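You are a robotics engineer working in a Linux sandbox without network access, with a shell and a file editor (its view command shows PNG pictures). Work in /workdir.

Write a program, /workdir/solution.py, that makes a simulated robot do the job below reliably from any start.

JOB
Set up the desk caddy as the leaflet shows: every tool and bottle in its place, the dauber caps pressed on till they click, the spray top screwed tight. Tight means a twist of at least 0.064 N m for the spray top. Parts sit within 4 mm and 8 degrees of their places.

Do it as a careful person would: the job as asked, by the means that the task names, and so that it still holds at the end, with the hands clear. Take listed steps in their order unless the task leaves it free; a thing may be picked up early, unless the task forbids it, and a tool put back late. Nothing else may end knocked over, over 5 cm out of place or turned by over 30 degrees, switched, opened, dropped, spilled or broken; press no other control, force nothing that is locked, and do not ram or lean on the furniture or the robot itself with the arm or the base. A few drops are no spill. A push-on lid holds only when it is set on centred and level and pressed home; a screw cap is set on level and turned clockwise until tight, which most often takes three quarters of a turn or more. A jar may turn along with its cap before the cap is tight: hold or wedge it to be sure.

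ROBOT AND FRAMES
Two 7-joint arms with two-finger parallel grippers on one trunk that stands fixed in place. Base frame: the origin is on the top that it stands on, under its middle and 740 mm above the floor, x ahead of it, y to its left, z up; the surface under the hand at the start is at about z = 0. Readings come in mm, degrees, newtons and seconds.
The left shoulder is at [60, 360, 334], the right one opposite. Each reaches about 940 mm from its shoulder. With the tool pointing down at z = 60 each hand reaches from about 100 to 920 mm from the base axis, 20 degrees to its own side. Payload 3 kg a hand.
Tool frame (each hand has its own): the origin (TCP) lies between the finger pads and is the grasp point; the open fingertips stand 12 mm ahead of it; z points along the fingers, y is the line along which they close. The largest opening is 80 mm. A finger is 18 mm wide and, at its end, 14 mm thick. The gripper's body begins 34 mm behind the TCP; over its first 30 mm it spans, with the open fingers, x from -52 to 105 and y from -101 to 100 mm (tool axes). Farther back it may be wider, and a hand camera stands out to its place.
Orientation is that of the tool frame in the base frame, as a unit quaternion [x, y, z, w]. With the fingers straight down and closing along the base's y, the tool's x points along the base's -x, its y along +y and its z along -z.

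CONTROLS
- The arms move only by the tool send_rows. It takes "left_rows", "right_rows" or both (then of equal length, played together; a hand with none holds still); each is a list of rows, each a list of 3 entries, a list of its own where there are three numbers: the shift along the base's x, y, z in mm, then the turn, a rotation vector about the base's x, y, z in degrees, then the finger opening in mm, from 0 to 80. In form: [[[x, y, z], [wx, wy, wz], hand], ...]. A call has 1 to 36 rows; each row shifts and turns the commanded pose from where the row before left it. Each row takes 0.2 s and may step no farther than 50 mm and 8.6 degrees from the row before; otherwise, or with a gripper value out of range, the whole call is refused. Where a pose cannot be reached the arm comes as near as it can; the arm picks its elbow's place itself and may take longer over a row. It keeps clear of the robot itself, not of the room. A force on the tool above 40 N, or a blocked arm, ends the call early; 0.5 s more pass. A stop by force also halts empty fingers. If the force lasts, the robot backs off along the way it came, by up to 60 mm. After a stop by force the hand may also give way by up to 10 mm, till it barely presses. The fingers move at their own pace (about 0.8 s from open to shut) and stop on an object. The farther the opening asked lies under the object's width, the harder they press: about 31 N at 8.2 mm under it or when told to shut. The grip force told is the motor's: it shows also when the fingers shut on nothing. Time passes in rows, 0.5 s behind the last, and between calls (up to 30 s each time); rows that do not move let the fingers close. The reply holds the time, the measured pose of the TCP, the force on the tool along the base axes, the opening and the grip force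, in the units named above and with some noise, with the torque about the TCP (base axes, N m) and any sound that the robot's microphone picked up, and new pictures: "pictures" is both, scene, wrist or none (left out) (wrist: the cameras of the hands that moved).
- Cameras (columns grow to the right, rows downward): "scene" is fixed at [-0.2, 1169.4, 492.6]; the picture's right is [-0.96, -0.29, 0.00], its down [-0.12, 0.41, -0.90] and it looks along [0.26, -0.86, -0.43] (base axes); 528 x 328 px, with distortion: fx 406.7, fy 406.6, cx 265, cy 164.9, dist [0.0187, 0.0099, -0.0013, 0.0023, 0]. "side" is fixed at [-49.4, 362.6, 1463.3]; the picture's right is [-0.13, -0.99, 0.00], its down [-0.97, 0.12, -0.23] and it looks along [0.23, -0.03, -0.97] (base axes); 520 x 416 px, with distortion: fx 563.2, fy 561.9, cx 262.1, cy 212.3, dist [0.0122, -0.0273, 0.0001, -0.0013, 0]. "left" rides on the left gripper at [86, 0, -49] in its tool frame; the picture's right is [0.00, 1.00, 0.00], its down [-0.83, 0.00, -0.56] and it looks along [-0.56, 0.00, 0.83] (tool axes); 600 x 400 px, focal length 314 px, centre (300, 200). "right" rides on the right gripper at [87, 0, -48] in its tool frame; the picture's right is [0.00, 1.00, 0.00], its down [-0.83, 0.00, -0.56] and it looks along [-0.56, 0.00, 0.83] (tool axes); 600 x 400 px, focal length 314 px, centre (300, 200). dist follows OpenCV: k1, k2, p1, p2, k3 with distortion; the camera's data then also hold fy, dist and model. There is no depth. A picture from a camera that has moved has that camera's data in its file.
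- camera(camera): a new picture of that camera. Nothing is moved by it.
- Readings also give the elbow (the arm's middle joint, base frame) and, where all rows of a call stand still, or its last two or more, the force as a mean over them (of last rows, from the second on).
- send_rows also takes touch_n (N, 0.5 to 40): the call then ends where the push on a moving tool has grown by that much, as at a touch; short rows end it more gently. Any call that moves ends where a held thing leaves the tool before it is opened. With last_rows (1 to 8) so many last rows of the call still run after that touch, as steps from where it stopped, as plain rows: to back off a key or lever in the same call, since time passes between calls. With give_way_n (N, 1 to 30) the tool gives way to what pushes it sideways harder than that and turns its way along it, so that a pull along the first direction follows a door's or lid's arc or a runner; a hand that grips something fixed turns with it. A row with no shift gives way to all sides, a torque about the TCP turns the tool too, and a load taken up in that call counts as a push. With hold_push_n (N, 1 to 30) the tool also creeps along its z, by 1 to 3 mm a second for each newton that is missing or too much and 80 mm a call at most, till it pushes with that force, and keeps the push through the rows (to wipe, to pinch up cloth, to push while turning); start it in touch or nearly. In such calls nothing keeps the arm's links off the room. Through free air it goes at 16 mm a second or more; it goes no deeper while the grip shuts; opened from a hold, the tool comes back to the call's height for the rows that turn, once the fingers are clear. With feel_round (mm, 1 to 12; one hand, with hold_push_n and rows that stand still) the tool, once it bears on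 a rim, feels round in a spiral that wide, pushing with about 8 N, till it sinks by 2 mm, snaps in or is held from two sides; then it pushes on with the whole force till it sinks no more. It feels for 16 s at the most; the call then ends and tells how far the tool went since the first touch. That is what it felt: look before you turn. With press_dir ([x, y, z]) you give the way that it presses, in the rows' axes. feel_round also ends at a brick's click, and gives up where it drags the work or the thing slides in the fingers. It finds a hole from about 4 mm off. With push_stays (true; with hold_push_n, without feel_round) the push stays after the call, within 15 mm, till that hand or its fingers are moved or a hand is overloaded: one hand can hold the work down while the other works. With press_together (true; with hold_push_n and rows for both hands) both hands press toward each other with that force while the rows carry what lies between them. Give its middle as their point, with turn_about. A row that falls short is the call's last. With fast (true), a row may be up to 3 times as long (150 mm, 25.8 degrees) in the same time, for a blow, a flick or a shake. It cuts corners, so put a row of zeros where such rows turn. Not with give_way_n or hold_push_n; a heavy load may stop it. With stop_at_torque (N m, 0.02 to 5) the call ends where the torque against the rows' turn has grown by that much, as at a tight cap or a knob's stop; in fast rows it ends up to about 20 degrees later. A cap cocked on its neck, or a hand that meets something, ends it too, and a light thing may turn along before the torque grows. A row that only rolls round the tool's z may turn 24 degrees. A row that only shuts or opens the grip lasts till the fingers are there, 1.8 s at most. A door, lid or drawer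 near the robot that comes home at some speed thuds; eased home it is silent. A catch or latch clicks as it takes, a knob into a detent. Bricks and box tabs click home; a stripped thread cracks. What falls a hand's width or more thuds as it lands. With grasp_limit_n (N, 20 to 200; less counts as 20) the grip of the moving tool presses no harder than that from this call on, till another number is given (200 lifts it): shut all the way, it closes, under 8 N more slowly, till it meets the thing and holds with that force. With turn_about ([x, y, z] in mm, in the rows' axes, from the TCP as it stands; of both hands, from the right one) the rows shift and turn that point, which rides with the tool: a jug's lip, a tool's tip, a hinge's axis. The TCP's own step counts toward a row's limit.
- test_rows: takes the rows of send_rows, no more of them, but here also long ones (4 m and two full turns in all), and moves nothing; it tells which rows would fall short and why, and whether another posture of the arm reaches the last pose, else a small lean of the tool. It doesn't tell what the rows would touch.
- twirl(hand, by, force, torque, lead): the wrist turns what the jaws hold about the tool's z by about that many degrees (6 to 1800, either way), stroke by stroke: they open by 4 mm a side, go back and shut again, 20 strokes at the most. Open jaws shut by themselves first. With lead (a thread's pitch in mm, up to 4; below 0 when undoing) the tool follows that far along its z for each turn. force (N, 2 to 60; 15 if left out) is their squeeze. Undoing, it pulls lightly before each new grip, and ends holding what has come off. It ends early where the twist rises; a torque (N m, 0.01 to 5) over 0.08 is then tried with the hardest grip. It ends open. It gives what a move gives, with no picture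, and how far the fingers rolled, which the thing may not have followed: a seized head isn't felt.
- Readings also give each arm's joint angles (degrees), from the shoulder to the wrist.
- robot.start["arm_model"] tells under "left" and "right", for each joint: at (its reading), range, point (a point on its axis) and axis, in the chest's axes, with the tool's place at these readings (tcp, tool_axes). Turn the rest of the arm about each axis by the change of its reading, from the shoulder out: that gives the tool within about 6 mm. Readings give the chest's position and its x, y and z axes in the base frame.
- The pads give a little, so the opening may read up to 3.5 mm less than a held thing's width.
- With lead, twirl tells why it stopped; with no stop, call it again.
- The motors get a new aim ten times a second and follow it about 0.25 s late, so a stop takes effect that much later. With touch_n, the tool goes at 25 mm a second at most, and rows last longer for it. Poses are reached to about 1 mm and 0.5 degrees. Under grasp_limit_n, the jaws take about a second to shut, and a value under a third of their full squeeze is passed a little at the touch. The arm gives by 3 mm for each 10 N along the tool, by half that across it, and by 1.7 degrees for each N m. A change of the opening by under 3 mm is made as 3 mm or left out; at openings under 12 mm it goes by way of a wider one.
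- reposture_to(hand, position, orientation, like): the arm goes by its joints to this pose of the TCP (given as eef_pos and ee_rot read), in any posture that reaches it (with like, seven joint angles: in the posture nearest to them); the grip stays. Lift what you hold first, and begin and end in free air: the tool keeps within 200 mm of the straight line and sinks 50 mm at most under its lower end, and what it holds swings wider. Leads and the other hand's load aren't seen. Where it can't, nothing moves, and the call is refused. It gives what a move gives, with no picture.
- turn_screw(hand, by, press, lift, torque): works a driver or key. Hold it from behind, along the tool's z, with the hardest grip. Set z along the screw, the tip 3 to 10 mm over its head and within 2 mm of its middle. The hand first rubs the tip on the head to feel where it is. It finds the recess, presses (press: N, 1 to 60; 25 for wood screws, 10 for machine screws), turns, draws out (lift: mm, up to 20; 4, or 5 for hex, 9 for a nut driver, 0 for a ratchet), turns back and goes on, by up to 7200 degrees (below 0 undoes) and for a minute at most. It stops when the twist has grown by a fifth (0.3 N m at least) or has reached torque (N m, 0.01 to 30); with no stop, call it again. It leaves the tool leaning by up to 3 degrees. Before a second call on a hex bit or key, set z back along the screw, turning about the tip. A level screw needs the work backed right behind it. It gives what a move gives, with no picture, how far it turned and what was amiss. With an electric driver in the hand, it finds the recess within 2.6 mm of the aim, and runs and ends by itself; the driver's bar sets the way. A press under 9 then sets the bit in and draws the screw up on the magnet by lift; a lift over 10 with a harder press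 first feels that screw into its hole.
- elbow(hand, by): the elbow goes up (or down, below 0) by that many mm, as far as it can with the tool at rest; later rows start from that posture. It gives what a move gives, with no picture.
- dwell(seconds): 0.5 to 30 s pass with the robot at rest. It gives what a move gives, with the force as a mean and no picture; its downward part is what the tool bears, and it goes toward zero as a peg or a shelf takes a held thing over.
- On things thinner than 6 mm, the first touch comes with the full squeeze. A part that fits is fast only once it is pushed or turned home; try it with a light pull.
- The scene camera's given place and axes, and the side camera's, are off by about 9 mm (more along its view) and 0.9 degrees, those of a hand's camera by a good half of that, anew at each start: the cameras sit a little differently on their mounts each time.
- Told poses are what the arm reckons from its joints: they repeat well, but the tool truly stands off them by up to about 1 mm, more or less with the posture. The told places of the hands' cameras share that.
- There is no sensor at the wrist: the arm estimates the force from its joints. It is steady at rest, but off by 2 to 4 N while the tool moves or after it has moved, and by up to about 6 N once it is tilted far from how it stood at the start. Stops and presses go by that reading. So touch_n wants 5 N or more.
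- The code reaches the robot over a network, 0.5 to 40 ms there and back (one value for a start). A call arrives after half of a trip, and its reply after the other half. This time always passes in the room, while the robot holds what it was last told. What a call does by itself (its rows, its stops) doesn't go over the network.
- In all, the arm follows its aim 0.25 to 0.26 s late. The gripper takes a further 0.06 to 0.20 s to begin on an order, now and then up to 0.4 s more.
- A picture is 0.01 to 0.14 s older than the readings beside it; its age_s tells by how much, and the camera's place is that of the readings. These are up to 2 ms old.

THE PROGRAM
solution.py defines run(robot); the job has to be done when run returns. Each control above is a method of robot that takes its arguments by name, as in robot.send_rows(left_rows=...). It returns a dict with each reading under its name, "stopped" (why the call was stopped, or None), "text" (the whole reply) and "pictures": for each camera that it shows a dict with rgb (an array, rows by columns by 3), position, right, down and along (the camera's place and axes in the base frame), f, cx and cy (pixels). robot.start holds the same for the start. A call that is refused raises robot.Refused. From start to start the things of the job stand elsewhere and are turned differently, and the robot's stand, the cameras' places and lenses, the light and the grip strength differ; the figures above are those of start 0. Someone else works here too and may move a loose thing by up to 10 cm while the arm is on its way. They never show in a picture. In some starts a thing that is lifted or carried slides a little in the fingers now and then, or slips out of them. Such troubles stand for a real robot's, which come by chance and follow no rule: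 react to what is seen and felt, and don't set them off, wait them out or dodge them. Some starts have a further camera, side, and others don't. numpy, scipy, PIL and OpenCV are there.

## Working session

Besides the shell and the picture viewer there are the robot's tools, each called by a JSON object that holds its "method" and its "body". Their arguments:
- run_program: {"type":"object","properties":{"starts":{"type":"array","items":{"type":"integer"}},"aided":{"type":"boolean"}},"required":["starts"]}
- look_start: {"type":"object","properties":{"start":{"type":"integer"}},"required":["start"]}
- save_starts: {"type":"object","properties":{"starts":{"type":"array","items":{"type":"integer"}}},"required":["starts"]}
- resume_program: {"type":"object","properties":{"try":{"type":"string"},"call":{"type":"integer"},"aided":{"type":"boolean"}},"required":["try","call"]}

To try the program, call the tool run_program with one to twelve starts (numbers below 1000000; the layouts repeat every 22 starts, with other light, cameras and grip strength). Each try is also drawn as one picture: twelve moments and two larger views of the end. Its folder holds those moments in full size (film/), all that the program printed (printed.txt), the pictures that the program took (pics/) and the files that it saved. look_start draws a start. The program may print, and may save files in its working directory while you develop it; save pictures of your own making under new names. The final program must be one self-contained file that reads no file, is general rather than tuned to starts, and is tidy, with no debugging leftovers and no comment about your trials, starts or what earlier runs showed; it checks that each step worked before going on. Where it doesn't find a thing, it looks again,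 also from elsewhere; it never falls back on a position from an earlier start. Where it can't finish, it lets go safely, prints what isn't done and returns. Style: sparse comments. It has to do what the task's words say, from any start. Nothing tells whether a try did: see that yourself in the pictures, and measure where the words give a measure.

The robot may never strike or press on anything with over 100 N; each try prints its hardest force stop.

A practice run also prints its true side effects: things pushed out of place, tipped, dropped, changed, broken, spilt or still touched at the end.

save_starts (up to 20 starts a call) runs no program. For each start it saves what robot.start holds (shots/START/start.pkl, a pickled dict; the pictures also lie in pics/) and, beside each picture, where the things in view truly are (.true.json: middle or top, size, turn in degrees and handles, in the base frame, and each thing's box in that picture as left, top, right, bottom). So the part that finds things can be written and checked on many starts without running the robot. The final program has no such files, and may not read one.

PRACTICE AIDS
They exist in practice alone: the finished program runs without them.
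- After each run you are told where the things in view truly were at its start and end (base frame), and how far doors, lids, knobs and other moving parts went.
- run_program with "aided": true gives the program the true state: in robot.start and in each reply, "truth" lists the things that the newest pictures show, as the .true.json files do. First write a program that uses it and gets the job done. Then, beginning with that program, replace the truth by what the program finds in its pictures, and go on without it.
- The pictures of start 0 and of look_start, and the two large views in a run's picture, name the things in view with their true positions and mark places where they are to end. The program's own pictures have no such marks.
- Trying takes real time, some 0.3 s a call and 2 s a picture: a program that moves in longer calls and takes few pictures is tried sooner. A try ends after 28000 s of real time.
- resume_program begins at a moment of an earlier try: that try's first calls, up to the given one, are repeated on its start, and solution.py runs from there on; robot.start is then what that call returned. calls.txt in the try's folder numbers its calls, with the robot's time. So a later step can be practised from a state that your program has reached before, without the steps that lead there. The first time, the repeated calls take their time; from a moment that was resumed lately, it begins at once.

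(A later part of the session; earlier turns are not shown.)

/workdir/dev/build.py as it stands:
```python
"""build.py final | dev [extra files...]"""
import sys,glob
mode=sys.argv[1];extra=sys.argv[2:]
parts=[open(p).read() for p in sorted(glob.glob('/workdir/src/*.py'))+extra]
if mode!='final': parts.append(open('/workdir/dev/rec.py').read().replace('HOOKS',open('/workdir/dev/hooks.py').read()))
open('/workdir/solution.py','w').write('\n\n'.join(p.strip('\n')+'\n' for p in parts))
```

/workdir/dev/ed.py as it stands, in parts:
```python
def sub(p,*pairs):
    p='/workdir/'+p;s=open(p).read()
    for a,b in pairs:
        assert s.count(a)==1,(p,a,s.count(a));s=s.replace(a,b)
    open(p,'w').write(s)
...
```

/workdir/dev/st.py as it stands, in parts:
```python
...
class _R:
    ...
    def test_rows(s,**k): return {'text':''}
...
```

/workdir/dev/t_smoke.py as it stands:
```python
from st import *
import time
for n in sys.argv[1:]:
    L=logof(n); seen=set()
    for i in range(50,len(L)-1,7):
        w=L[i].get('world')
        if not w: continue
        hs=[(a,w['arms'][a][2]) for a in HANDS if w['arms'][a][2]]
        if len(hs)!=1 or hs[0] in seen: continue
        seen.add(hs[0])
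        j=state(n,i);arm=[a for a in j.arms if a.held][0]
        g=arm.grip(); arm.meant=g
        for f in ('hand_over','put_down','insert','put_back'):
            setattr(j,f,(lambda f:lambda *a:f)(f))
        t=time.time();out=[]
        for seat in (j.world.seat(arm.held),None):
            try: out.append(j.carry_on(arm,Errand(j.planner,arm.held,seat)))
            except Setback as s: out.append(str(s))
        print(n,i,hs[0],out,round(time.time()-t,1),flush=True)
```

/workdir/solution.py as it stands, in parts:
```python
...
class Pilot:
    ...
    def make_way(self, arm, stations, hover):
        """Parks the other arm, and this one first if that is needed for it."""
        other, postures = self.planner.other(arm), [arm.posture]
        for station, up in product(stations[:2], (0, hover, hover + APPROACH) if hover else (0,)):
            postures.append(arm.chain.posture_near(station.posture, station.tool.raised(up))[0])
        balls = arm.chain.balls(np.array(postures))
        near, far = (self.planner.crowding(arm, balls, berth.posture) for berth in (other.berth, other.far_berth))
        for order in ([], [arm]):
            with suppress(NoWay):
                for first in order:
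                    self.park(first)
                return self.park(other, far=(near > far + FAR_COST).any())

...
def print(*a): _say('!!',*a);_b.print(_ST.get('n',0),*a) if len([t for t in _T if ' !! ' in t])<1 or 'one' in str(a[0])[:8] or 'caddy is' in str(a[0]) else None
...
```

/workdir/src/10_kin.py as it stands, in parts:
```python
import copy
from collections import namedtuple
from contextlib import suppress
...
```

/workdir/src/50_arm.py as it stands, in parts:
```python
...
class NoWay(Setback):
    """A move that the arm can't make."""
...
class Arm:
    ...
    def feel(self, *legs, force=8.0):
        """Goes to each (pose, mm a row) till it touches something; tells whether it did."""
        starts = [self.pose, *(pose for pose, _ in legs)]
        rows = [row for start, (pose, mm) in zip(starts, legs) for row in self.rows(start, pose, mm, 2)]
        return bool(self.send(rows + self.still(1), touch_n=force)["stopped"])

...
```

```bash
cd /workdir && cat src/50_arm.py
```

```text
# ---------------------------------------------------------------- arms

# Boxes in the tool's frame; a finger's y counts outward from its pad.
FINGER = np.array([((-9, 0, -4), (9, 14.5, 12)), ((-10, 0, -12), (10, 18, -4)), ((-10, 0, -20), (10, 22, -12)),
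                   ((-11, 2, -34), (11, 27, -20))], float)
PALM = np.array([((-21, -102, -50), (21, 102, -34)), ((-26, -102, -75), (26, 102, -50)),
                 ((-32, -102, -105), (32, 102, -75)), ((-52, -18, -86), (-20, 18, -42)),
                 ((82, -16, -54), (99, 16, -46)), ((72, -16, -64), (106, 16, -54)), ((72, -16, -88), (111, 16, -64)),
                 ((20, -8, -100), (75, 8, -60))], float)
FINGER_OUTLINE = np.array([(side * x, y, z) for side in (-1, 1) for x, y, z in (
    (9, 0, 12), (9, 14, 12), (9, 0, -6), (11, 20, -6), (12, 4, -30), (15, 60, -34))], float)
ROUND = unit(np.array([way for way in product((-1.0, 0, 1), repeat=3) if any(way)]))
EYE = Pose((86, 0, -49), ry(-34.2))

Station = namedtuple("Station", "cost tool posture strain")
Grip = namedtuple("Grip", "pose width opening cost play", defaults=[4.5])


class Setback(Exception):
    """A step that didn't go as planned."""


class Impasse(Setback):
    """A step that won't go better if it is tried again."""


class NoWay(Setback):
    """A move that the arm can't make."""


class Bump(Setback):
    """The hand or its load met something at this place."""

    def __init__(self, arm):
        super().__init__(f"the {arm.name} hand met something")
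        self.place = arm.pose.p


class Dropped(Setback):
    def __init__(self, arm):
        super().__init__(f"it slipped out of the {arm.name} hand")
        self.arm = arm


def finger_boxes(opening):
    one = FINGER + (0, opening / 2, 0)
    return np.vstack([one, np.sort(one * (1, -1, 1), axis=1)])


def within(boxes, points, margin):
    points = points[..., None, :]
    return ((points > boxes[:, 0] - margin) & (points < boxes[:, 1] + margin)).all(-1).any(-1)


def box_cloud(boxes, step):
    clouds = []
    for low, high in boxes:
        axes = [np.linspace(a, b, int(np.ceil((b - a) / step)) + 1) for a, b in zip(low, high)]
        grid = np.stack(np.meshgrid(*axes), -1).reshape(-1, 3)
        clouds.append(grid[((grid == low) | (grid == high)).any(1)])
    cloud = np.vstack(clouds)
    return cloud[~within(boxes, cloud, -0.5)].astype(np.float32)


@cache
def finger_cloud(opening):
    return box_cloud(finger_boxes(opening), 9)


PALM_CLOUD = box_cloud(PALM, 14)


def grip_at(shape, pose, width, cost):
    """A grip whose opening also lets the fingers rise past a round thing's head."""
    body = shape.parts[0]
    head = 0 if shape.order else 2 * body.half[body.z > pose.p[2]].max(initial=0)
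    return Grip(pose, width, min(80, 2 * round(max(width + 10, head + 5, 16) / 2)), cost)


def backed(tool, by):
    return tool.shifted(-by * tool.R[:, 2])


class Arm:
    def __init__(self, name, robot, readings):
        self.name, self.robot, self.readings = name, robot, readings
        self.chain = Chain(robot.start["arm_model"][name], np.array(robot.start["chest position"]))
        self.camera, self.opening = Camera(), 80.0
        self.held = self.hold = self.meant = self.taken = self.slid = None
        self.heard, self.trail, self.refused, self.balks = "", [], [], 0
        self.side = np.sign(self.chain.shoulder[1])
        self.berth, self.far_berth = (self.station_towards(bearing * self.side) for bearing in (70, 150))

    def station_towards(self, bearing):
        tool = Pose(self.chain.shoulder * (1, 1, 0) + rz(bearing) @ (420, 0, 380), tool_axes(bearing))
        return Station(0.0, tool, self.chain.postures(tool.p[None], tool.R[None])[0][0, 0], 0.0)

    def reading(self, name):
        return np.array(self.readings[f"{self.name}_{name}"], float)

    @property
    def pose(self):
        return Pose(self.reading("eef_pos"), Rotation.from_quat(self.reading("ee_rot")).as_matrix())

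    @property
    def posture(self):
        return self.reading("joint angles")

    @property
    def width(self):
        return float(self.reading("width"))

    def at(self, station):
        return norm(self.pose.p - station.tool.p) < 30

    @property
    def parked(self):
        return self.at(self.berth) or self.at(self.far_berth)

    def load(self):
        """Points over what it holds, and over where that may have slid to, in the tool's frame."""
        holds = (self.hold, self.slid or self.hold) if self.held else ()
        return np.vstack([np.zeros((0, 3)), *(hold(self.held.shape.points[::25]) for hold in holds)])

    def cloud(self, opening=None):
        """Points over the hand and its load, with the fingers as they are and at this opening."""
        widths = {round(self.width), round(self.width if opening is None else opening)}
        return np.vstack([PALM_CLOUD, *map(finger_cloud, widths), self.load()]).astype(np.float32)

    def screens(self):
        """The corners of each box that the hand is made of."""
        boxes = np.vstack([PALM, finger_boxes(self.width)])
        return [self.pose(list(product(*box.T))) for box in boxes]

    def link_screens(self):
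        """Points round each ball of the arm's links."""
        balls = self.chain.balls(self.posture[None])[0]
        return [ball + 0.85 * radius * ROUND for ball, radius in zip(balls, LINK_BALLS[:, 4])]

    def sees(self, point):
        x, y, z = (self.pose @ EYE).inv()(point)
        return abs(x) < 0.55 * z and abs(y) < 0.85 * z

    def call(self, control, **arguments):
        reply = getattr(self.robot, control)(**arguments)
        self.readings.update(reply)
        self.heard += str(reply.get("heard", ""))
        if self.held:
            self.held.pose = self.pose @ self.hold
        return reply

    def rows(self, start, pose, mm, degrees=8.0):
        n = steps_between(start, pose, mm, degrees)
        return [[((pose.p - start.p) / n).tolist(), (rotvec(pose.R @ start.R.T) / n).tolist(), self.opening]] * n

    def still(self, count):
        return [[[0, 0, 0], [0, 0, 0], self.opening]] * count

    def send(self, rows, pictures=None, **options):
        for first in range(0, len(rows), 36):
            wanted = {"pictures": pictures} if pictures and first + 36 >= len(rows) else {}
            reply = self.call("send_rows", **{f"{self.name}_rows": rows[first:first + 36]}, **wanted, **options)
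            if reply["stopped"]:
                break
        self.mind_load(reply)
        return reply

    def mind_load(self, reply):
        if self.held and "left the tool" in (reply["stopped"] or ""):
            raise Dropped(self)

    def can_glide(self, *path):
        rows = [row for a, b in zip([self.pose, *path], path) for row in self.rows(a, b, 900, 90)]
        return "fall short" not in self.robot.test_rows(**{f"{self.name}_rows": rows})["text"]

    def ceiling(self, limit):
        """The height to which the robot lets the hand rise straight up."""
        heights = np.arange(self.pose.p[2] + 25, limit, 25)[::-1]
        return next((z + 1 for z in heights if self.can_glide(self.pose.at_height(z))), 0)

    def glide(self, *path, mm=40.0, opening=None, look=False):
        """Moves through free air, with a new opening after the first leg; gives the camera's view there if asked."""
        rows = []
        for a, b in zip([self.pose, *path], path):
            rows += self.rows(a, b, mm)
            self.trail.append((a, None))
            self.opening = self.opening if opening is None else opening
        reply = self.send(rows + self.still(2 * look), "wrist" if look else None)
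        if reply["stopped"]:
            raise Bump(self)
        if path and norm(self.pose.p - path[-1].p) > 8:
            raise NoWay(f"the {self.name} hand falls short")
        return self.view(reply) if look else None

    def retrace(self):
        """Goes back along its trail."""
        for by_rows, stops in groupby(self.trail[::-1], lambda stop: stop[1] is None):
            if by_rows:
                self.glide(*(tool for tool, _ in stops))
            elif not all(self.swing(*stop, piecemeal=True) for stop in stops):
                raise NoWay(f"the {self.name} hand can't go back")

    def look(self):
        return self.glide(look=True)

    def view(self, reply):
        fingers = [self.pose((FINGER_OUTLINE + (0, self.width / 2, 0)) * (1, side, 1)) for side in (-1, 1)]
        view = View(reply["pictures"][self.name], self.camera, fingers)
        view.tool = self.pose
        return view

    def feel(self, *legs, force=8.0):
        """Goes to each (pose, mm a row) till it touches something; tells whether it did."""
        starts = [self.pose, *(pose for pose, _ in legs)]
        rows = [row for start, (pose, mm) in zip(starts, legs) for row in self.rows(start, pose, mm, 2)]
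        return bool(self.send(rows + self.still(1), touch_n=force)["stopped"])

    @property
    def push(self):
        return self.reading("contact_force")[2]

    def bear(self, force, turn=0.0, **options):
        """Turns about the vertical, and sinks or rises by what brings its push nearer to this force."""
        sink = np.clip(0.08 * (force - self.push), -2, 1.5)
        if self.send([[[0, 0, -sink / 2], [0, 0, turn / 2], self.opening]] * 2, **options)["stopped"]:
            raise Bump(self)

    def set_fingers(self, opening):
        self.opening = float(np.clip(opening, 0, 80))
        self.send(self.still(1))

    def grasp(self, thing, hold, goal, grip):
        """Shuts the fingers on a thing that would have this pose in the tool's frame, were the tool at its goal."""
        self.meant, hold = grip._replace(pose=hold.inv()), hold.shifted(self.pose.inv()(goal.p) * (1, 0, 1))
        self.set_fingers(0)
        if abs(self.width + 0.5 - grip.width) > grip.play:
            raise Setback(f"the {self.name} hand shut to {self.width:.0f} mm, not {grip.width:.0f}")
        level = rz(heading(self.pose.R[:, 1]) - 90)
        self.held, self.hold, self.taken = thing, hold, (hold, Pose(R=self.pose.R.T @ level))
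        self.heard, self.slid, self.balks, thing.host = "", None, 0, None

    def grip(self):
        return grip_at(self.held.shape, self.hold.inv(), self.width + 0.5, 0.0)

    def ease(self):
        """Takes the push off the tool."""
        for _ in range(3):
            if self.push > 5:
                self.send([[[0, 0, 0.22 * (self.push - 2)], [0, 0, 0], self.opening]] * 2)

    def let_go(self, opening):
        self.held = None
        self.set_fingers(opening)

    def reposture(self, tool, posture):
        """The reply, or None if the robot finds no way."""
        with suppress(self.robot.Refused):
            return self.call("reposture_to", hand=self.name, position=tool.p.tolist(), like=posture.tolist(),
                             orientation=Rotation.from_matrix(tool.R).as_quat().tolist())

    def swing(self, tool, posture, piecemeal=False):
        """Goes by the joints, or in pieces if the robot won't do it in one; tells whether it got there."""
        start = self.pose, self.posture
        reply = self.reposture(tool, posture)
        if not reply:
            return piecemeal and self.swing_in_pieces(tool, posture)
        self.trail.append(start)
        self.mind_load(reply)
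        if reply["stopped"]:
            bump = Bump(self)
            self.reposture(*start)
            raise bump
        return True

    def swing_in_pieces(self, tool, posture):
        q = np.linspace(self.posture, posture, 2 + int(apart(self.posture, posture) // 150))[1:]
        for stop, way in zip([*map(Pose, *self.chain.tool(q))][:-1] + [tool], q):
            if not self.swing(stop, way):
                if not self.can_glide(stop):
                    self.refused.append(way)
                    return False
                self.glide(stop)
        return True
```

```bash
cd /workdir && cat dev/ed.py && grep -n "Refused" -r src dev/rec.py dev/hooks.py; grep -n "self.robot\.\|robot\." src/*.py | grep -v "^src/50_arm" ; python -m pyflakes src/10_kin.py 2>&1 | head -3; awk 'length>135{print FILENAME": "FNR": "length}' src/*.py; cat dev/rec.py | head -80
```

```text
def sub(p,*pairs):
    p='/workdir/'+p;s=open(p).read()
    for a,b in pairs:
        assert s.count(a)==1,(p,a,s.count(a));s=s.replace(a,b)
    open(p,'w').write(s)
def between(p,a,b,new):
    p='/workdir/'+p;s=open(p).read();i=s.index(a);k=s.index(b,i) if b else len(s);open(p,'w').write(s[:i]+new+s[k:])
src/50_arm.py:257:        with suppress(self.robot.Refused):
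dev/rec.py:16:        s.r=robot; s.start=dict(robot.start); s.Refused=robot.Refused; LOG.append(s.strip(robot.start))
dev/rec.py:25:            except s.Refused as e:
src/40_world.py:161:        heights = self.robot.copy()
src/80_job.py:9:        readings = dict(robot.start)
python3.13: No module named pyflakes
import pickle as _pickle, traceback as _tb, time as _time, builtins as _b
CAP_T,CAP_N=3600,14
_T=[];LOG=[];_ST={}
def _say(*a):
    _T.append('%d t%.0f '%(_ST.get('n',0),_ST.get('t',0))+' '.join(str(x) for x in a))
    with open('trace.txt','a') as f: f.write(_T[-1]+'\n')
def print(*a): _say('!!',*a);_b.print(_ST.get('n',0),*a) if len([t for t in _T if ' !! ' in t])<1 or 'one' in str(a[0])[:8] or 'caddy is' in str(a[0]) else None
def _world():
    j=_ST.get('job')
    if not j: return None
    tp=lambda q:None if q is None else (q.p.copy(),q.R.copy())
    return {'things':{n:(tp(t.pose),t.host and t.host.name,t.fast) for n,t in j.world.things.items()},'wall':j.world.wall,
      'arms':{a.name:(tp(a.camera.error),a.camera.tables,a.held and a.held.name,tp(a.hold),a.taken and [tp(x) for x in a.taken],a.opening) for a in j.arms}}
class _Rec:
    def __init__(s,robot):
        s.r=robot; s.start=dict(robot.start); s.Refused=robot.Refused; LOG.append(s.strip(robot.start))
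    def strip(s,r):
        r=dict(r); r['pictures']={c:{**p,'rgb':cv2.imencode('.png',p['rgb'],[cv2.IMWRITE_PNG_COMPRESSION,1])[1]} for c,p in (r.get('pictures') or {}).items()}; return r
    def __getattr__(s,n):
        f=getattr(s.r,n)
        def g(**k):
            w=_world();_ST['n']=len(LOG)
            if _ST.get('t',0)>CAP_T or sum(' !! ' in t for t in _T)>CAP_N: raise RuntimeError('dev cap')
            try: r=f(**k)
            except s.Refused as e:
                LOG.append({'call':(n,k),'refused':str(e),'world':w});_say('refused',n,str(e)[:80]); raise
            LOG.append({**s.strip(r),'call':(n,k),'world':w});_ST['t']=r.get('clock',_ST.get('t',0))
            odd={a:b for a,b in r.items() if any(x in a for x in ('leant','hardest','heard','out of reach','felt','feel')) and 'every row' not in a}
            if odd: _say('  odd',str(odd)[:200])
            if n=='test_rows' and 'fall short' in r['text']: _say('  test',r['text'][r['text'].find('fall short'):][12:90])
            return r
        return g
def _wrap(cls,name,before=None,after=None):
    f=getattr(cls,name)
    def g(s,*a,**k):
        if before: _say(name,before(s,*a,**k))
        r=f(s,*a,**k)
        if after and (txt:=str(after(s,r,*a,**k)))!='[]': _say('  '+name,txt)
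        return r
    setattr(cls,name,g)
def _gd(g):
    a=-g.R[:,2];return 's%.0f b%.0f y%.0f'%(g.p[2],np.degrees(np.arccos(np.clip(a[2],-1,1)))*(-1 if g.R[2,0]<0 else 1),heading(g.R[:,1])-90)
def _pd(q): return None if q is None else '%s y%.1f t%.0f'%(q.p.round(1),twist(q.R),q.tilt())
def _dump():
    b=_pickle.dumps(LOG)
    for k in range(0,len(b),30000000): open('log%d.part'%(k//30000000),'wb').write(b[k:k+30000000])
HOOKS
_run=run
def run(robot):
    np.set_printoptions(suppress=True,precision=2,linewidth=170)
    robot=_Rec(robot)
    init=Job.__init__
    def keep(s,r): init(s,r);_ST['job']=s
    Job.__init__=keep
    try: _run(robot)
    except Exception as e: _say(_tb.format_exc());_b.print('CRASH',repr(e)[:80])
    finally:
        j=_ST.get('job');LOG[0]['clutter']=j and j.world.clutter[::5,::5];LOG[0]['bulk']=j and j.world.bulk[::5,::5];_dump()
```

```bash
cd /workdir/dev && python - <<'E'
from ed import sub
sub('src/10_kin.py',("import copy\nfrom collections",'''"""Sets up the desk caddy as the leaflet shows.

Each thing is found by fitting its shape to the pictures, taken after a close look, handed over or set down anew where its
grip doesn't suit its seat, and lowered in by feel. Caps are pressed till they click, and the spray top is turned till tight.
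"""
import copy
from collections'''))
sub('src/50_arm.py',
('''    def call(self, control, **arguments):
        reply = getattr(self.robot, control)(**arguments)
        self.readings.update(reply)
''','''    def ask(self, control, **arguments):
        try:
            return getattr(self.robot, control)(**arguments)
        except self.robot.Refused as refusal:
            raise NoWay(f"the {self.name} arm refuses: {refusal}") from None

    def call(self, control, **arguments):
        reply = self.ask(control, **arguments)
        self.readings.update(reply)
'''),
('''self.robot.test_rows(**{f"{self.name}_rows": rows})["text"]''','''self.ask("test_rows", **{f"{self.name}_rows": rows})["text"]'''),
('with suppress(self.robot.Refused):','with suppress(NoWay):'))
E
cd /workdir && python dev/build.py final && python - <<'E'
import ast,collections
src=open('/workdir/solution.py').read();t=ast.parse(src)
names=collections.Counter()
for n in ast.walk(t):
    if isinstance(n,ast.Name) and isinstance(n.ctx,ast.Load): names[n.id]+=1
    if isinstance(n,ast.Attribute) and isinstance(n.ctx,ast.Load): names[n.attr]+=1
for n in ast.walk(t):
    if isinstance(n,(ast.FunctionDef,ast.ClassDef)) and not names[n.name] and not n.name.startswith('__'): print('unused def',n.name)
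    if isinstance(n,(ast.Import,ast.ImportFrom)):
        for a in n.names:
            if not names[a.asname or a.name]: print('unused import',a.name)
    if isinstance(n,ast.Name) and isinstance(n.ctx,ast.Store) and not names[n.id] and n.id!='_': print('unused var',n.id,n.lineno)
    if isinstance(n,ast.Attribute) and isinstance(n.ctx,ast.Store) and not names[n.attr]: print('unused attr',n.attr,n.lineno)
    if isinstance(n,ast.FunctionDef):
        used={x.id for x in ast.walk(n) if isinstance(x,ast.Name) and isinstance(x.ctx,ast.Load)}
        for a in n.args.args:
            if a.arg not in used and a.arg not in('self','_'): print('unused arg',n.name,a.arg)
print(max(map(len,src.splitlines())),len(src.splitlines()))
E
grep -n "#" solution.py; grep -n "open(\|truth\|pickle\|imwrite\|print(" solution.py; python dev/build.py dev; cd dev; timeout 300 python t_smoke.py 2>&1 | tail -5
```

```text
unused def run
131 2773
22:# ---------------------------------------------------------------- geometry
123:# ---------------------------------------------------------------- arm model
125:# link, centre with all joints at zero (from the shoulder), radius
133:# centre in the tool's frame, radius
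140:# first guesses for a posture: the elbow's swivel and the forearm's roll
222:# ---------------------------------------------------------------- shapes
224:# mean, then the lower triangle of the spread, of (log red/green, log blue/green, log brightness) over the table's
258:# what each colour turns into where its surface mirrors the desk
408:# The leaflet's plan of the caddy: x runs towards the bottles, y to the back.
466:# How things lie on their stands before the job.
477:# Where everything belongs, in the leaflet's order, and how deep it goes in there.
501:# ---------------------------------------------------------------- vision
505:# what a pixel is coded as if it shows nothing of use, or is too bright for two or all of the camera's channels
508:# the ends of edges of an open finger's dark pad, and the way to their lighter side
830:# ---------------------------------------------------------------- world
1107:# ---------------------------------------------------------------- arms
1109:# Boxes in the tool's frame; a finger's y counts outward from its pad.
1398:# ---------------------------------------------------------------- planning
1403:# heights at which a thing may be gripped, the best first, and headings of the hand
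1413:# how far from upright a thing rights itself when it is let go
1415:# the dome is a ball that squirts out unless the pads have this, its middle, well between them
1844:# ---------------------------------------------------------------- getting about
1847:# the room that a way by the joints keeps: to a joint's end, the arm's base, the other arm and the things
2062:# ---------------------------------------------------------------- looking
2191:            # With no clear edge in sight, the colours have to tell.
2348:# ---------------------------------------------------------------- the job
2682:                print(f"{thing.name}: {setback}")
2742:                print(f"Looking round: {setback}")
2770:        print(f"Stopped: {setback}")
2773:    print("Not done: " + ", ".join(left) if left else "The caddy is set up.")
```

{"method": "run_program", "body": {"starts": [472,473,474,475,476,477,478,479,480,481,482,483], "aided": false}}

```text
start 472: the program ran to its end; ended at 3530 s after 1996 calls; force stops 1, the hardest at 40 N; side effects: none; picture: runs/050_start472/film.png
truly, at the start (base frame, mm): desk caddy middle [253.0, 280.0, 15.0], turned -90.0 degrees; spotted cup middle [395.0, 358.0, 39.0], turned -67.0 degrees; dome brush middle [21.0, 97.0, 28.0], turned -47.0 degrees; caddy divider middle [371.0, 220.0, 44.0], turned -88.0 degrees; pocket ruler middle [214.0, 558.0, 16.0], turned -154.0 degrees; paper creaser middle [289.0, 606.0, 17.0], turned -154.0 degrees; black dauber middle [234.0, -87.0, 39.0], turned 2.0 degrees; teal dauber middle [375.0, -45.0, 39.0], turned 100.0 degrees; pink dauber middle [122.0, 228.0, 39.0], turned -27.0 degrees; spritz bottle middle [195.0, -23.0, 40.0], turned -86.0 degrees; mini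 mister middle [376.0, 10.0, 41.0], turned -153.0 degrees; stamp scrubber middle [134.0, 152.0, 31.0], turned -41.0 degrees; mop brush middle [177.0, 532.0, 20.0], turned -154.0 degrees; glue pen middle [249.0, 591.0, 20.0], turned -154.0 degrees; detail brush middle [333.0, 619.0, 19.0], turned -154.0 degrees; dauber cap middle [278.0, 94.0, 10.0], turned -6.0 degrees
truly, at the end (base frame, mm): desk caddy middle [254.0, 282.0, 15.0], turned -91.0 degrees; spotted cup middle [293.0, 386.0, 45.0], turned -90.0 degrees; dome brush middle [213.0, 391.0, 34.0], turned -17.0 degrees; caddy divider middle [255.0, 302.0, 46.0], turned -1.0 degrees; pocket ruler middle [195.0, 336.0, 81.0], turned -90.0 degrees; paper creaser middle [231.0, 335.0, 71.0], turned -91.0 degrees; black dauber middle [297.0, 267.0, 45.0], turned -179.0 degrees; teal dauber middle [297.0, 217.0, 45.0], turned 99.0 degrees; pink dauber middle [296.0, 167.0, 45.0], turned -43.0 degrees; spritz bottle middle [214.0, 267.0, 46.0], turned -57.0 degrees; mini mister middle [215.0, 217.0, 47.0], turned -169.0 degrees; stamp scrubber middle [213.0, 167.0, 37.0], turned -146.0 degrees; mop brush middle [306.0, 366.0, 94.0], turned -56.0 degrees; glue pen middle [281.0, 366.0, 73.0], turned 91.0 degrees; detail brush middle [293.0, 388.0, 85.0], turned 131.0 degrees; dauber cap middle [297.0, 217.0, 80.0], turned 0.0 degrees
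1996 The caddy is set up.

start 473: the program ran to its end; ended at 1307 s after 770 calls; force stops 0; side effects: none; picture: runs/050_start473/film.png
truly, at the start (base frame, mm): desk caddy middle [308.0, 30.0, 15.0], turned -90.0 degrees; spotted cup middle [454.0, 118.0, 39.0], turned 69.0 degrees; dome brush middle [485.0, -305.0, 28.0], turned -151.0 degrees; caddy divider middle [506.0, -48.0, 44.0], turned -92.0 degrees; pocket ruler middle [246.0, 336.0, 16.0], turned -161.0 degrees; paper creaser middle [325.0, 375.0, 17.0], turned -161.0 degrees; black dauber middle [375.0, -278.0, 39.0], turned -172.0 degrees; teal dauber middle [291.0, -194.0, 39.0], turned 74.0 degrees; pink dauber middle [472.0, -216.0, 39.0], turned -163.0 degrees; spritz bottle middle [235.0, -285.0, 40.0], turned -125.0 degrees; mini mister middle [434.0, -138.0, 41.0], turned 97.0 degrees; stamp scrubber middle [108.0, -27.0, 31.0], turned 167.0 degrees; mop brush middle [206.0, 314.0, 20.0], turned -161.0 degrees; glue pen middle [284.0, 364.0, 20.0], turned -161.0 degrees; detail brush middle [371.0, 383.0, 19.0], turned -161.0 degrees; dauber cap middle [190.0, -117.0, 10.0], turned -179.0 degrees
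truly, at the end (base frame, mm): desk caddy middle [309.0, 28.0, 15.0], turned -90.0 degrees; spotted cup middle [345.0, 132.0, 45.0], turned -90.0 degrees; dome brush middle [267.0, 136.0, 34.0], turned 88.0 degrees; caddy divider middle [308.0, 49.0, 46.0], turned 0.0 degrees; pocket ruler middle [248.0, 81.0, 81.0], turned -90.0 degrees; paper creaser middle [285.0, 80.0, 71.0], turned -90.0 degrees; black dauber middle [352.0, 13.0, 45.0], turned 97.0 degrees; teal dauber middle [351.0, -38.0, 45.0], turned 78.0 degrees; pink dauber middle [351.0, -87.0, 45.0], turned -152.0 degrees; spritz bottle middle [269.0, 13.0, 46.0], turned 28.0 degrees; mini mister middle [269.0, -38.0, 47.0], turned 96.0 degrees; stamp scrubber middle [269.0, -88.0, 37.0], turned 77.0 degrees; mop brush middle [359.0, 112.0, 94.0], turned 75.0 degrees; glue pen middle [333.0, 113.0, 73.0], turned 120.0 degrees; detail brush middle [346.0, 134.0, 85.0], turned 147.0 degrees; dauber cap middle [352.0, 13.0, 80.0], turned 135.0 degrees
770 The caddy is set up.

start 474: the program ran to its end; ended at 1488 s after 903 calls; force stops 1, the hardest at 40 N; side effects: none; picture: runs/050_start474/film.png
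truly, at the start (base frame, mm): desk caddy middle [299.0, 87.0, 15.0], turned -89.0 degrees; spotted cup middle [433.0, 180.0, 39.0], turned -72.0 degrees; dome brush middle [559.0, -195.0, 28.0], turned 40.0 degrees; caddy divider middle [466.0, -48.0, 44.0], turned -109.0 degrees; pocket ruler middle [320.0, 372.0, 16.0], turned -165.0 degrees; paper creaser middle [403.0, 404.0, 17.0], turned -165.0 degrees; black dauber middle [460.0, -248.0, 39.0], turned -45.0 degrees; teal dauber middle [112.0, -99.0, 39.0], turned 107.0 degrees; pink dauber middle [205.0, -235.0, 39.0], turned 154.0 degrees; spritz bottle middle [381.0, -109.0, 40.0], turned -45.0 degrees; mini mister middle [318.0, -98.0, 41.0], turned 46.0 degrees; stamp scrubber middle [83.0, -38.0, 31.0], turned 33.0 degrees; mop brush middle [279.0, 354.0, 20.0], turned -165.0 degrees; glue pen middle [361.0, 397.0, 20.0], turned -165.0 degrees; detail brush middle [449.0, 408.0, 19.0], turned -165.0 degrees; dauber cap middle [122.0, -167.0, 10.0], turned 93.0 degrees
truly, at the end (base frame, mm): desk caddy middle [300.0, 85.0, 15.0], turned -89.0 degrees; spotted cup middle [334.0, 189.0, 45.0], turned -89.0 degrees; dome brush middle [255.0, 192.0, 34.0], turned -95.0 degrees; caddy divider middle [300.0, 105.0, 46.0], turned -179.0 degrees; pocket ruler middle [236.0, 135.0, 81.0], turned -89.0 degrees; paper creaser middle [275.0, 136.0, 71.0], turned -88.0 degrees; black dauber middle [342.0, 69.0, 45.0], turned 47.0 degrees; teal dauber middle [342.0, 20.0, 45.0], turned 78.0 degrees; pink dauber middle [343.0, -31.0, 45.0], turned 53.0 degrees; spritz bottle middle [261.0, 68.0, 46.0], turned -180.0 degrees; mini mister middle [261.0, 17.0, 47.0], turned 77.0 degrees; stamp scrubber middle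 [262.0, -32.0, 37.0], turned -42.0 degrees; mop brush middle [348.0, 168.0, 94.0], turned 80.0 degrees; glue pen middle [321.0, 168.0, 73.0], turned 108.0 degrees; detail brush middle [334.0, 192.0, 85.0], turned 129.0 degrees; dauber cap middle [342.0, 69.0, 80.0], turned 93.0 degrees
903 The caddy is set up.

start 475: the program ran to its end; ended at 1267 s after 762 calls; force stops 0; side effects: none; picture: runs/050_start475/film.png
truly, at the start (base frame, mm): desk caddy middle [318.0, 7.0, 15.0], turned -90.0 degrees; spotted cup middle [599.0, 285.0, 39.0], turned 18.0 degrees; dome brush middle [473.0, 55.0, 28.0], turned 83.0 degrees; caddy divider middle [475.0, -72.0, 44.0], turned -100.0 degrees; pocket ruler middle [273.0, 303.0, 16.0], turned -175.0 degrees; paper creaser middle [360.0, 320.0, 17.0], turned -175.0 degrees; black dauber middle [64.0, -179.0, 39.0], turned -101.0 degrees; teal dauber middle [252.0, -226.0, 39.0], turned 177.0 degrees; pink dauber middle [455.0, -351.0, 39.0], turned -116.0 degrees; spritz bottle middle [360.0, -344.0, 40.0], turned 90.0 degrees; mini mister middle [165.0, -274.0, 41.0], turned -179.0 degrees; stamp scrubber middle [540.0, -326.0, 31.0], turned 28.0 degrees; mop brush middle [228.0, 292.0, 20.0], turned -175.0 degrees; glue pen middle [317.0, 320.0, 20.0], turned -175.0 degrees; detail brush middle [405.0, 316.0, 19.0], turned -175.0 degrees; dauber cap middle [391.0, -183.0, 10.0], turned -164.0 degrees
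truly, at the end (base frame, mm): desk caddy middle [319.0, 5.0, 15.0], turned -90.0 degrees; spotted cup middle [354.0, 110.0, 45.0], turned -91.0 degrees; dome brush middle [275.0, 113.0, 34.0], turned -7.0 degrees; caddy divider middle [319.0, 25.0, 46.0], turned -180.0 degrees; pocket ruler middle [258.0, 57.0, 81.0], turned -90.0 degrees; paper creaser middle [294.0, 58.0, 71.0], turned -90.0 degrees; black dauber middle [361.0, -11.0, 45.0], turned 63.0 degrees; teal dauber middle [362.0, -61.0, 45.0], turned 177.0 degrees; pink dauber middle [362.0, -111.0, 45.0], turned 110.0 degrees; spritz bottle middle [279.0, -10.0, 46.0], turned -142.0 degrees; mini mister middle [278.0, -60.0, 47.0], turned 1.0 degrees; stamp scrubber middle [279.0, -110.0, 37.0], turned 148.0 degrees; mop brush middle [367.0, 90.0, 94.0], turned 70.0 degrees; glue pen middle [341.0, 90.0, 73.0], turned 91.0 degrees; detail brush middle [355.0, 113.0, 85.0], turned 132.0 degrees; dauber cap middle [362.0, -61.0, 80.0], turned -163.0 degrees
762 The caddy is set up.

start 476: the program ran to its end; ended at 1693 s after 956 calls; force stops 0; side effects: none; picture: runs/050_start476/film.png
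truly, at the start (base frame, mm): desk caddy middle [313.0, 327.0, 15.0], turned -89.0 degrees; spotted cup middle [520.0, 654.0, 39.0], turned -123.0 degrees; dome brush middle [424.0, 39.0, 28.0], turned -85.0 degrees; caddy divider middle [441.0, 180.0, 44.0], turned -99.0 degrees; pocket ruler middle [254.0, 640.0, 16.0], turned 171.0 degrees; paper creaser middle [343.0, 635.0, 17.0], turned 171.0 degrees; black dauber middle [506.0, -19.0, 39.0], turned 178.0 degrees; teal dauber middle [454.0, 388.0, 39.0], turned 74.0 degrees; pink dauber middle [224.0, 23.0, 39.0], turned 102.0 degrees; spritz bottle middle [86.0, 136.0, 40.0], turned -17.0 degrees; mini mister middle [269.0, -43.0, 41.0], turned 163.0 degrees; stamp scrubber middle [180.0, 208.0, 31.0], turned 60.0 degrees; mop brush middle [209.0, 640.0, 20.0], turned 170.0 degrees; glue pen middle [301.0, 646.0, 20.0], turned 171.0 degrees; detail brush middle [386.0, 620.0, 19.0], turned 171.0 degrees; dauber cap middle [214.0, 130.0, 10.0], turned 2.0 degrees
truly, at the end (base frame, mm): desk caddy middle [313.0, 330.0, 15.0], turned -89.0 degrees; spotted cup middle [348.0, 434.0, 45.0], turned -88.0 degrees; dome brush middle [269.0, 437.0, 34.0], turned -54.0 degrees; caddy divider middle [313.0, 350.0, 46.0], turned -179.0 degrees; pocket ruler middle [253.0, 381.0, 81.0], turned -89.0 degrees; paper creaser middle [289.0, 382.0, 71.0], turned -89.0 degrees; black dauber middle [356.0, 315.0, 45.0], turned -91.0 degrees; teal dauber middle [357.0, 265.0, 45.0], turned 92.0 degrees; pink dauber middle [357.0, 215.0, 45.0], turned 109.0 degrees; spritz bottle middle [274.0, 314.0, 46.0], turned 93.0 degrees; mini mister middle [273.0, 264.0, 47.0], turned 13.0 degrees; stamp scrubber middle [274.0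, 213.0, 37.0], turned 32.0 degrees; mop brush middle [363.0, 415.0, 94.0], turned 79.0 degrees; glue pen middle [335.0, 413.0, 73.0], turned 93.0 degrees; detail brush middle [349.0, 437.0, 85.0], turned 145.0 degrees; dauber cap middle [357.0, 265.0, 80.0], turned 3.0 degrees
956 The caddy is set up.

start 477: the program ran to its end; ended at 1698 s after 967 calls; force stops 0; side effects: none; picture: runs/050_start477/film.png
truly, at the start (base frame, mm): desk caddy middle [335.0, 204.0, 15.0], turned -94.0 degrees; spotted cup middle [482.0, 309.0, 39.0], turned -99.0 degrees; dome brush middle [416.0, -75.0, 28.0], turned -156.0 degrees; caddy divider middle [480.0, 153.0, 44.0], turned -92.0 degrees; pocket ruler middle [335.0, 500.0, 16.0], turned 178.0 degrees; paper creaser middle [424.0, 507.0, 17.0], turned 178.0 degrees; black dauber middle [338.0, -122.0, 39.0], turned -174.0 degrees; teal dauber middle [457.0, 3.0, 39.0], turned -179.0 degrees; pink dauber middle [298.0, -28.0, 39.0], turned 141.0 degrees; spritz bottle middle [552.0, -205.0, 40.0], turned 177.0 degrees; mini mister middle [476.0, -151.0, 41.0], turned 69.0 degrees; stamp scrubber middle [80.0, 113.0, 31.0], turned -108.0 degrees; mop brush middle [290.0, 494.0, 20.0], turned 178.0 degrees; glue pen middle [381.0, 512.0, 20.0], turned 178.0 degrees; detail brush middle [469.0, 498.0, 19.0], turned 178.0 degrees; dauber cap middle [160.0, 273.0, 10.0], turned -59.0 degrees
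truly, at the end (base frame, mm): desk caddy middle [337.0, 205.0, 15.0], turned -94.0 degrees; spotted cup middle [380.0, 307.0, 45.0], turned -92.0 degrees; dome brush middle [301.0, 316.0, 34.0], turned 141.0 degrees; caddy divider middle [338.0, 225.0, 46.0], turned 176.0 degrees; pocket ruler middle [280.0, 261.0, 81.0], turned -94.0 degrees; paper creaser middle [316.0, 259.0, 71.0], turned -94.0 degrees; black dauber middle [377.0, 186.0, 45.0], turned -40.0 degrees; teal dauber middle [375.0, 137.0, 45.0], turned 162.0 degrees; pink dauber middle [371.0, 86.0, 45.0], turned 143.0 degrees; spritz bottle middle [296.0, 192.0, 46.0], turned 43.0 degrees; mini mister middle [292.0, 143.0, 47.0], turned 6.0 degrees; stamp scrubber middle [289.0, 92.0, 37.0], turned 84.0 degrees; mop brush middle [393.0, 287.0, 94.0], turned 4.0 degrees; glue pen middle [366.0, 287.0, 73.0], turned 148.0 degrees; detail brush middle [380.0, 310.0, 85.0], turned 127.0 degrees; dauber cap middle [375.0, 137.0, 80.0], turned -65.0 degrees
967 The caddy is set up.

start 478: the program ran to its end; ended at 1497 s after 950 calls; force stops 0; side effects: none; picture: runs/050_start478/film.png
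truly, at the start (base frame, mm): desk caddy middle [209.0, 118.0, 15.0], turned -173.0 degrees; spotted cup middle [439.0, 200.0, 39.0], turned -57.0 degrees; dome brush middle [453.0, -67.0, 28.0], turned 112.0 degrees; caddy divider middle [440.0, 56.0, 44.0], turned -78.0 degrees; pocket ruler middle [327.0, 431.0, 16.0], turned 166.0 degrees; paper creaser middle [415.0, 419.0, 17.0], turned 166.0 degrees; black dauber middle [549.0, -231.0, 39.0], turned -169.0 degrees; teal dauber middle [164.0, -62.0, 39.0], turned 118.0 degrees; pink dauber middle [180.0, -232.0, 39.0], turned 155.0 degrees; spritz bottle middle [492.0, -157.0, 40.0], turned -2.0 degrees; mini mister middle [326.0, -20.0, 41.0], turned 111.0 degrees; stamp scrubber middle [305.0, -119.0, 31.0], turned 42.0 degrees; mop brush middle [282.0, 435.0, 20.0], turned 166.0 degrees; glue pen middle [374.0, 433.0, 20.0], turned 166.0 degrees; detail brush middle [457.0, 401.0, 19.0], turned 166.0 degrees; dauber cap middle [243.0, -138.0, 10.0], turned -54.0 degrees
truly, at the end (base frame, mm): desk caddy middle [208.0, 118.0, 15.0], turned -174.0 degrees; spotted cup middle [316.0, 94.0, 45.0], turned -174.0 degrees; dome brush middle [312.0, 173.0, 34.0], turned -79.0 degrees; caddy divider middle [228.0, 121.0, 46.0], turned 96.0 degrees; pocket ruler middle [254.0, 184.0, 81.0], turned -173.0 degrees; paper creaser middle [257.0, 148.0, 71.0], turned -174.0 degrees; black dauber middle [197.0, 74.0, 45.0], turned -118.0 degrees; teal dauber middle [148.0, 70.0, 45.0], turned 177.0 degrees; pink dauber middle [97.0, 64.0, 45.0], turned 72.0 degrees; spritz bottle middle [188.0, 155.0, 46.0], turned -7.0 degrees; mini mister middle [138.0, 152.0, 47.0], turned 87.0 degrees; stamp scrubber middle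 [89.0, 145.0, 37.0], turned 127.0 degrees; mop brush middle [298.0, 78.0, 94.0], turned 13.0 degrees; glue pen middle [294.0, 106.0, 73.0], turned 109.0 degrees; detail brush middle [318.0, 94.0, 85.0], turned 15.0 degrees; dauber cap middle [148.0, 70.0, 80.0], turned 1.0 degrees
950 The caddy is set up.

start 479: the program ran to its end; ended at 1676 s after 1021 calls; force stops 1, the hardest at 47 N; side effects: none; picture: runs/050_start479/film.png
truly, at the start (base frame, mm): desk caddy middle [308.0, 330.0, 15.0], turned -90.0 degrees; spotted cup middle [444.0, 444.0, 39.0], turned -73.0 degrees; dome brush middle [138.0, 132.0, 28.0], turned -6.0 degrees; caddy divider middle [429.0, 259.0, 44.0], turned -87.0 degrees; pocket ruler middle [180.0, 658.0, 16.0], turned 150.0 degrees; paper creaser middle [262.0, 624.0, 17.0], turned 150.0 degrees; black dauber middle [318.0, 127.0, 39.0], turned -56.0 degrees; teal dauber middle [171.0, 202.0, 39.0], turned -159.0 degrees; pink dauber middle [201.0, -16.0, 39.0], turned 158.0 degrees; spritz bottle middle [85.0, -13.0, 40.0], turned -100.0 degrees; mini mister middle [259.0, 47.0, 41.0], turned -68.0 degrees; stamp scrubber middle [224.0, -78.0, 31.0], turned -161.0 degrees; mop brush middle [138.0, 675.0, 20.0], turned 150.0 degrees; glue pen middle [227.0, 648.0, 20.0], turned 150.0 degrees; detail brush middle [298.0, 595.0, 19.0], turned 150.0 degrees; dauber cap middle [181.0, 276.0, 10.0], turned -30.0 degrees
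truly, at the end (base frame, mm): desk caddy middle [307.0, 333.0, 15.0], turned -90.0 degrees; spotted cup middle [344.0, 437.0, 45.0], turned -91.0 degrees; dome brush middle [264.0, 440.0, 34.0], turned 172.0 degrees; caddy divider middle [307.0, 353.0, 46.0], turned 0.0 degrees; pocket ruler middle [248.0, 386.0, 81.0], turned -91.0 degrees; paper creaser middle [284.0, 386.0, 71.0], turned -90.0 degrees; black dauber middle [349.0, 317.0, 45.0], turned 46.0 degrees; teal dauber middle [349.0, 267.0, 45.0], turned 171.0 degrees; pink dauber middle [349.0, 217.0, 45.0], turned 157.0 degrees; spritz bottle middle [267.0, 317.0, 46.0], turned -155.0 degrees; mini mister middle [267.0, 267.0, 47.0], turned -67.0 degrees; stamp scrubber middle [266.0, 218.0, 37.0], turned -12.0 degrees; mop brush middle [357.0, 417.0, 94.0], turned 80.0 degrees; glue pen middle [330.0, 417.0, 73.0], turned 165.0 degrees; detail brush middle [343.0, 439.0, 85.0], turned 131.0 degrees; dauber cap middle [349.0, 217.0, 80.0], turned -30.0 degrees
1021 The caddy is set up.

start 480: the program ran to its end; ended at 1697 s after 1010 calls; force stops 0; side effects: none; picture: runs/050_start480/film.png
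truly, at the start (base frame, mm): desk caddy middle [304.0, 313.0, 15.0], turned -87.0 degrees; spotted cup middle [539.0, 633.0, 39.0], turned -136.0 degrees; dome brush middle [539.0, 26.0, 28.0], turned 30.0 degrees; caddy divider middle [451.0, 279.0, 44.0], turned -92.0 degrees; pocket ruler middle [234.0, 579.0, 16.0], turned 170.0 degrees; paper creaser middle [323.0, 574.0, 17.0], turned 170.0 degrees; black dauber middle [388.0, 45.0, 39.0], turned 94.0 degrees; teal dauber middle [122.0, 118.0, 39.0], turned 105.0 degrees; pink dauber middle [321.0, 79.0, 39.0], turned -37.0 degrees; spritz bottle middle [257.0, 34.0, 40.0], turned 39.0 degrees; mini mister middle [537.0, -53.0, 41.0], turned -94.0 degrees; stamp scrubber middle [331.0, -51.0, 31.0], turned 176.0 degrees; mop brush middle [189.0, 580.0, 20.0], turned 170.0 degrees; glue pen middle [281.0, 585.0, 20.0], turned 170.0 degrees; detail brush middle [366.0, 559.0, 19.0], turned 170.0 degrees; dauber cap middle [454.0, 119.0, 10.0], turned -12.0 degrees
truly, at the end (base frame, mm): desk caddy middle [303.0, 315.0, 15.0], turned -87.0 degrees; spotted cup middle [333.0, 422.0, 45.0], turned -86.0 degrees; dome brush middle [253.0, 422.0, 34.0], turned -106.0 degrees; caddy divider middle [301.0, 335.0, 46.0], turned 3.0 degrees; pocket ruler middle [241.0, 365.0, 81.0], turned -86.0 degrees; paper creaser middle [275.0, 366.0, 71.0], turned -86.0 degrees; black dauber middle [346.0, 302.0, 45.0], turned 11.0 degrees; teal dauber middle [348.0, 252.0, 45.0], turned 89.0 degrees; pink dauber middle [350.0, 202.0, 45.0], turned -20.0 degrees; spritz bottle middle [263.0, 297.0, 46.0], turned 12.0 degrees; mini mister middle [266.0, 247.0, 47.0], turned -91.0 degrees; stamp scrubber middle [269.0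, 198.0, 37.0], turned -30.0 degrees; mop brush middle [348.0, 402.0, 94.0], turned -95.0 degrees; glue pen middle [323.0, 402.0, 73.0], turned 97.0 degrees; detail brush middle [333.0, 425.0, 85.0], turned 105.0 degrees; dauber cap middle [346.0, 302.0, 80.0], turned 50.0 degrees
1010 The caddy is set up.

start 481: the program ran to its end; ended at 1995 s after 1131 calls; force stops 0; side effects: none; picture: runs/050_start481/film.png
truly, at the start (base frame, mm): desk caddy middle [316.0, 442.0, 15.0], turned -85.0 degrees; spotted cup middle [470.0, 539.0, 39.0], turned 3.0 degrees; dome brush middle [489.0, 221.0, 28.0], turned -89.0 degrees; caddy divider middle [459.0, 385.0, 44.0], turned -91.0 degrees; pocket ruler middle [224.0, 726.0, 16.0], turned 171.0 degrees; paper creaser middle [313.0, 723.0, 17.0], turned 171.0 degrees; black dauber middle [272.0, 61.0, 39.0], turned 46.0 degrees; teal dauber middle [325.0, 140.0, 39.0], turned 111.0 degrees; pink dauber middle [436.0, 129.0, 39.0], turned 134.0 degrees; spritz bottle middle [288.0, 252.0, 40.0], turned 27.0 degrees; mini mister middle [610.0, 157.0, 41.0], turned -51.0 degrees; stamp scrubber middle [639.0, 269.0, 31.0], turned -1.0 degrees; mop brush middle [179.0, 725.0, 20.0], turned 171.0 degrees; glue pen middle [271.0, 733.0, 20.0], turned 171.0 degrees; detail brush middle [356.0, 708.0, 19.0], turned 171.0 degrees; dauber cap middle [160.0, 243.0, 10.0], turned -12.0 degrees
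truly, at the end (base frame, mm): desk caddy middle [316.0, 442.0, 15.0], turned -85.0 degrees; spotted cup middle [344.0, 548.0, 45.0], turned -84.0 degrees; dome brush middle [264.0, 547.0, 34.0], turned -145.0 degrees; caddy divider middle [315.0, 462.0, 46.0], turned 5.0 degrees; pocket ruler middle [252.0, 488.0, 81.0], turned -85.0 degrees; paper creaser middle [288.0, 491.0, 71.0], turned -85.0 degrees; black dauber middle [359.0, 430.0, 45.0], turned 65.0 degrees; teal dauber middle [364.0, 380.0, 45.0], turned -168.0 degrees; pink dauber middle [367.0, 329.0, 45.0], turned 152.0 degrees; spritz bottle middle [277.0, 422.0, 46.0], turned 33.0 degrees; mini mister middle [282.0, 373.0, 47.0], turned 45.0 degrees; stamp scrubber middle [285.0, 324.0, 37.0], turned 49.0 degrees; mop brush middle [360.0, 529.0, 94.0], turned 63.0 degrees; glue pen middle [332.0, 527.0, 73.0], turned -174.0 degrees; detail brush middle [344.0, 550.0, 85.0], turned -129.0 degrees; dauber cap middle [364.0, 380.0, 80.0], turned -24.0 degrees
1131 The caddy is set up.

start 482: the program ran to its end; ended at 1485 s after 942 calls; force stops 0; side effects: none; picture: runs/050_start482/film.png
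truly, at the start (base frame, mm): desk caddy middle [333.0, 130.0, 15.0], turned -90.0 degrees; spotted cup middle [558.0, 447.0, 39.0], turned -126.0 degrees; dome brush middle [90.0, -57.0, 28.0], turned 116.0 degrees; caddy divider middle [471.0, 131.0, 44.0], turned -72.0 degrees; pocket ruler middle [314.0, 453.0, 16.0], turned 164.0 degrees; paper creaser middle [402.0, 439.0, 17.0], turned 164.0 degrees; black dauber middle [125.0, -169.0, 39.0], turned 176.0 degrees; teal dauber middle [285.0, -60.0, 39.0], turned 106.0 degrees; pink dauber middle [464.0, -54.0, 39.0], turned 89.0 degrees; spritz bottle middle [399.0, -94.0, 40.0], turned -94.0 degrees; mini mister middle [374.0, -180.0, 41.0], turned 27.0 degrees; stamp scrubber middle [277.0, -229.0, 31.0], turned -88.0 degrees; mop brush middle [269.0, 458.0, 20.0], turned 164.0 degrees; glue pen middle [362.0, 454.0, 20.0], turned 164.0 degrees; detail brush middle [443.0, 419.0, 19.0], turned 164.0 degrees; dauber cap middle [181.0, 50.0, 10.0], turned -161.0 degrees
truly, at the end (base frame, mm): desk caddy middle [334.0, 131.0, 15.0], turned -90.0 degrees; spotted cup middle [372.0, 235.0, 45.0], turned -90.0 degrees; dome brush middle [292.0, 240.0, 34.0], turned -139.0 degrees; caddy divider middle [334.0, 150.0, 46.0], turned 0.0 degrees; pocket ruler middle [276.0, 183.0, 81.0], turned -90.0 degrees; paper creaser middle [310.0, 183.0, 71.0], turned -91.0 degrees; black dauber middle [375.0, 115.0, 45.0], turned 28.0 degrees; teal dauber middle [376.0, 65.0, 45.0], turned 121.0 degrees; pink dauber middle [376.0, 14.0, 45.0], turned 118.0 degrees; spritz bottle middle [293.0, 114.0, 46.0], turned 11.0 degrees; mini mister middle [294.0, 65.0, 47.0], turned 27.0 degrees; stamp scrubber middle [292.0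, 15.0, 37.0], turned 77.0 degrees; mop brush middle [385.0, 215.0, 94.0], turned 68.0 degrees; glue pen middle [360.0, 215.0, 73.0], turned 90.0 degrees; detail brush middle [372.0, 238.0, 85.0], turned 130.0 degrees; dauber cap middle [376.0, 65.0, 80.0], turned -148.0 degrees
942 The caddy is set up.

start 483: the program ran to its end; ended at 2026 s after 1198 calls; force stops 0; side effects: none; picture: runs/050_start483/film.png
truly, at the start (base frame, mm): desk caddy middle [301.0, -159.0, 15.0], turned -93.0 degrees; spotted cup middle [454.0, -59.0, 39.0], turned 143.0 degrees; dome brush middle [481.0, -479.0, 28.0], turned 3.0 degrees; caddy divider middle [467.0, -242.0, 44.0], turned -62.0 degrees; pocket ruler middle [194.0, 114.0, 16.0], turned 164.0 degrees; paper creaser middle [281.0, 98.0, 17.0], turned 164.0 degrees; black dauber middle [615.0, -433.0, 39.0], turned 141.0 degrees; teal dauber middle [503.0, -378.0, 39.0], turned -120.0 degrees; pink dauber middle [334.0, -379.0, 39.0], turned -7.0 degrees; spritz bottle middle [398.0, -354.0, 40.0], turned 29.0 degrees; mini mister middle [263.0, -347.0, 41.0], turned 148.0 degrees; stamp scrubber middle [101.0, -490.0, 31.0], turned 75.0 degrees; mop brush middle [149.0, 120.0, 20.0], turned 163.0 degrees; glue pen middle [241.0, 114.0, 20.0], turned 164.0 degrees; detail brush middle [323.0, 78.0, 19.0], turned 164.0 degrees; dauber cap middle [85.0, -223.0, 10.0], turned -76.0 degrees
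truly, at the end (base frame, mm): desk caddy middle [302.0, -162.0, 15.0], turned -93.0 degrees; spotted cup middle [343.0, -60.0, 45.0], turned -94.0 degrees; dome brush middle [265.0, -53.0, 34.0], turned 89.0 degrees; caddy divider middle [303.0, -142.0, 46.0], turned -3.0 degrees; pocket ruler middle [245.0, -108.0, 81.0], turned -93.0 degrees; paper creaser middle [280.0, -109.0, 71.0], turned -92.0 degrees; black dauber middle [343.0, -179.0, 45.0], turned -175.0 degrees; teal dauber middle [342.0, -230.0, 45.0], turned 27.0 degrees; pink dauber middle [338.0, -281.0, 45.0], turned -54.0 degrees; spritz bottle middle [262.0, -176.0, 46.0], turned -173.0 degrees; mini mister middle [258.0, -226.0, 47.0], turned 175.0 degrees; stamp scrubber middle [256.0, -276.0, 37.0], turned -76.0 degrees; mop brush middle [356.0, -82.0, 94.0], turned 79.0 degrees; glue pen middle [329.0, -81.0, 73.0], turned 85.0 degrees; detail brush middle [344.0, -58.0, 85.0], turned 125.0 degrees; dauber cap middle [343.0, -179.0, 80.0], turned -49.0 degrees
1198 Not done: third cap
```

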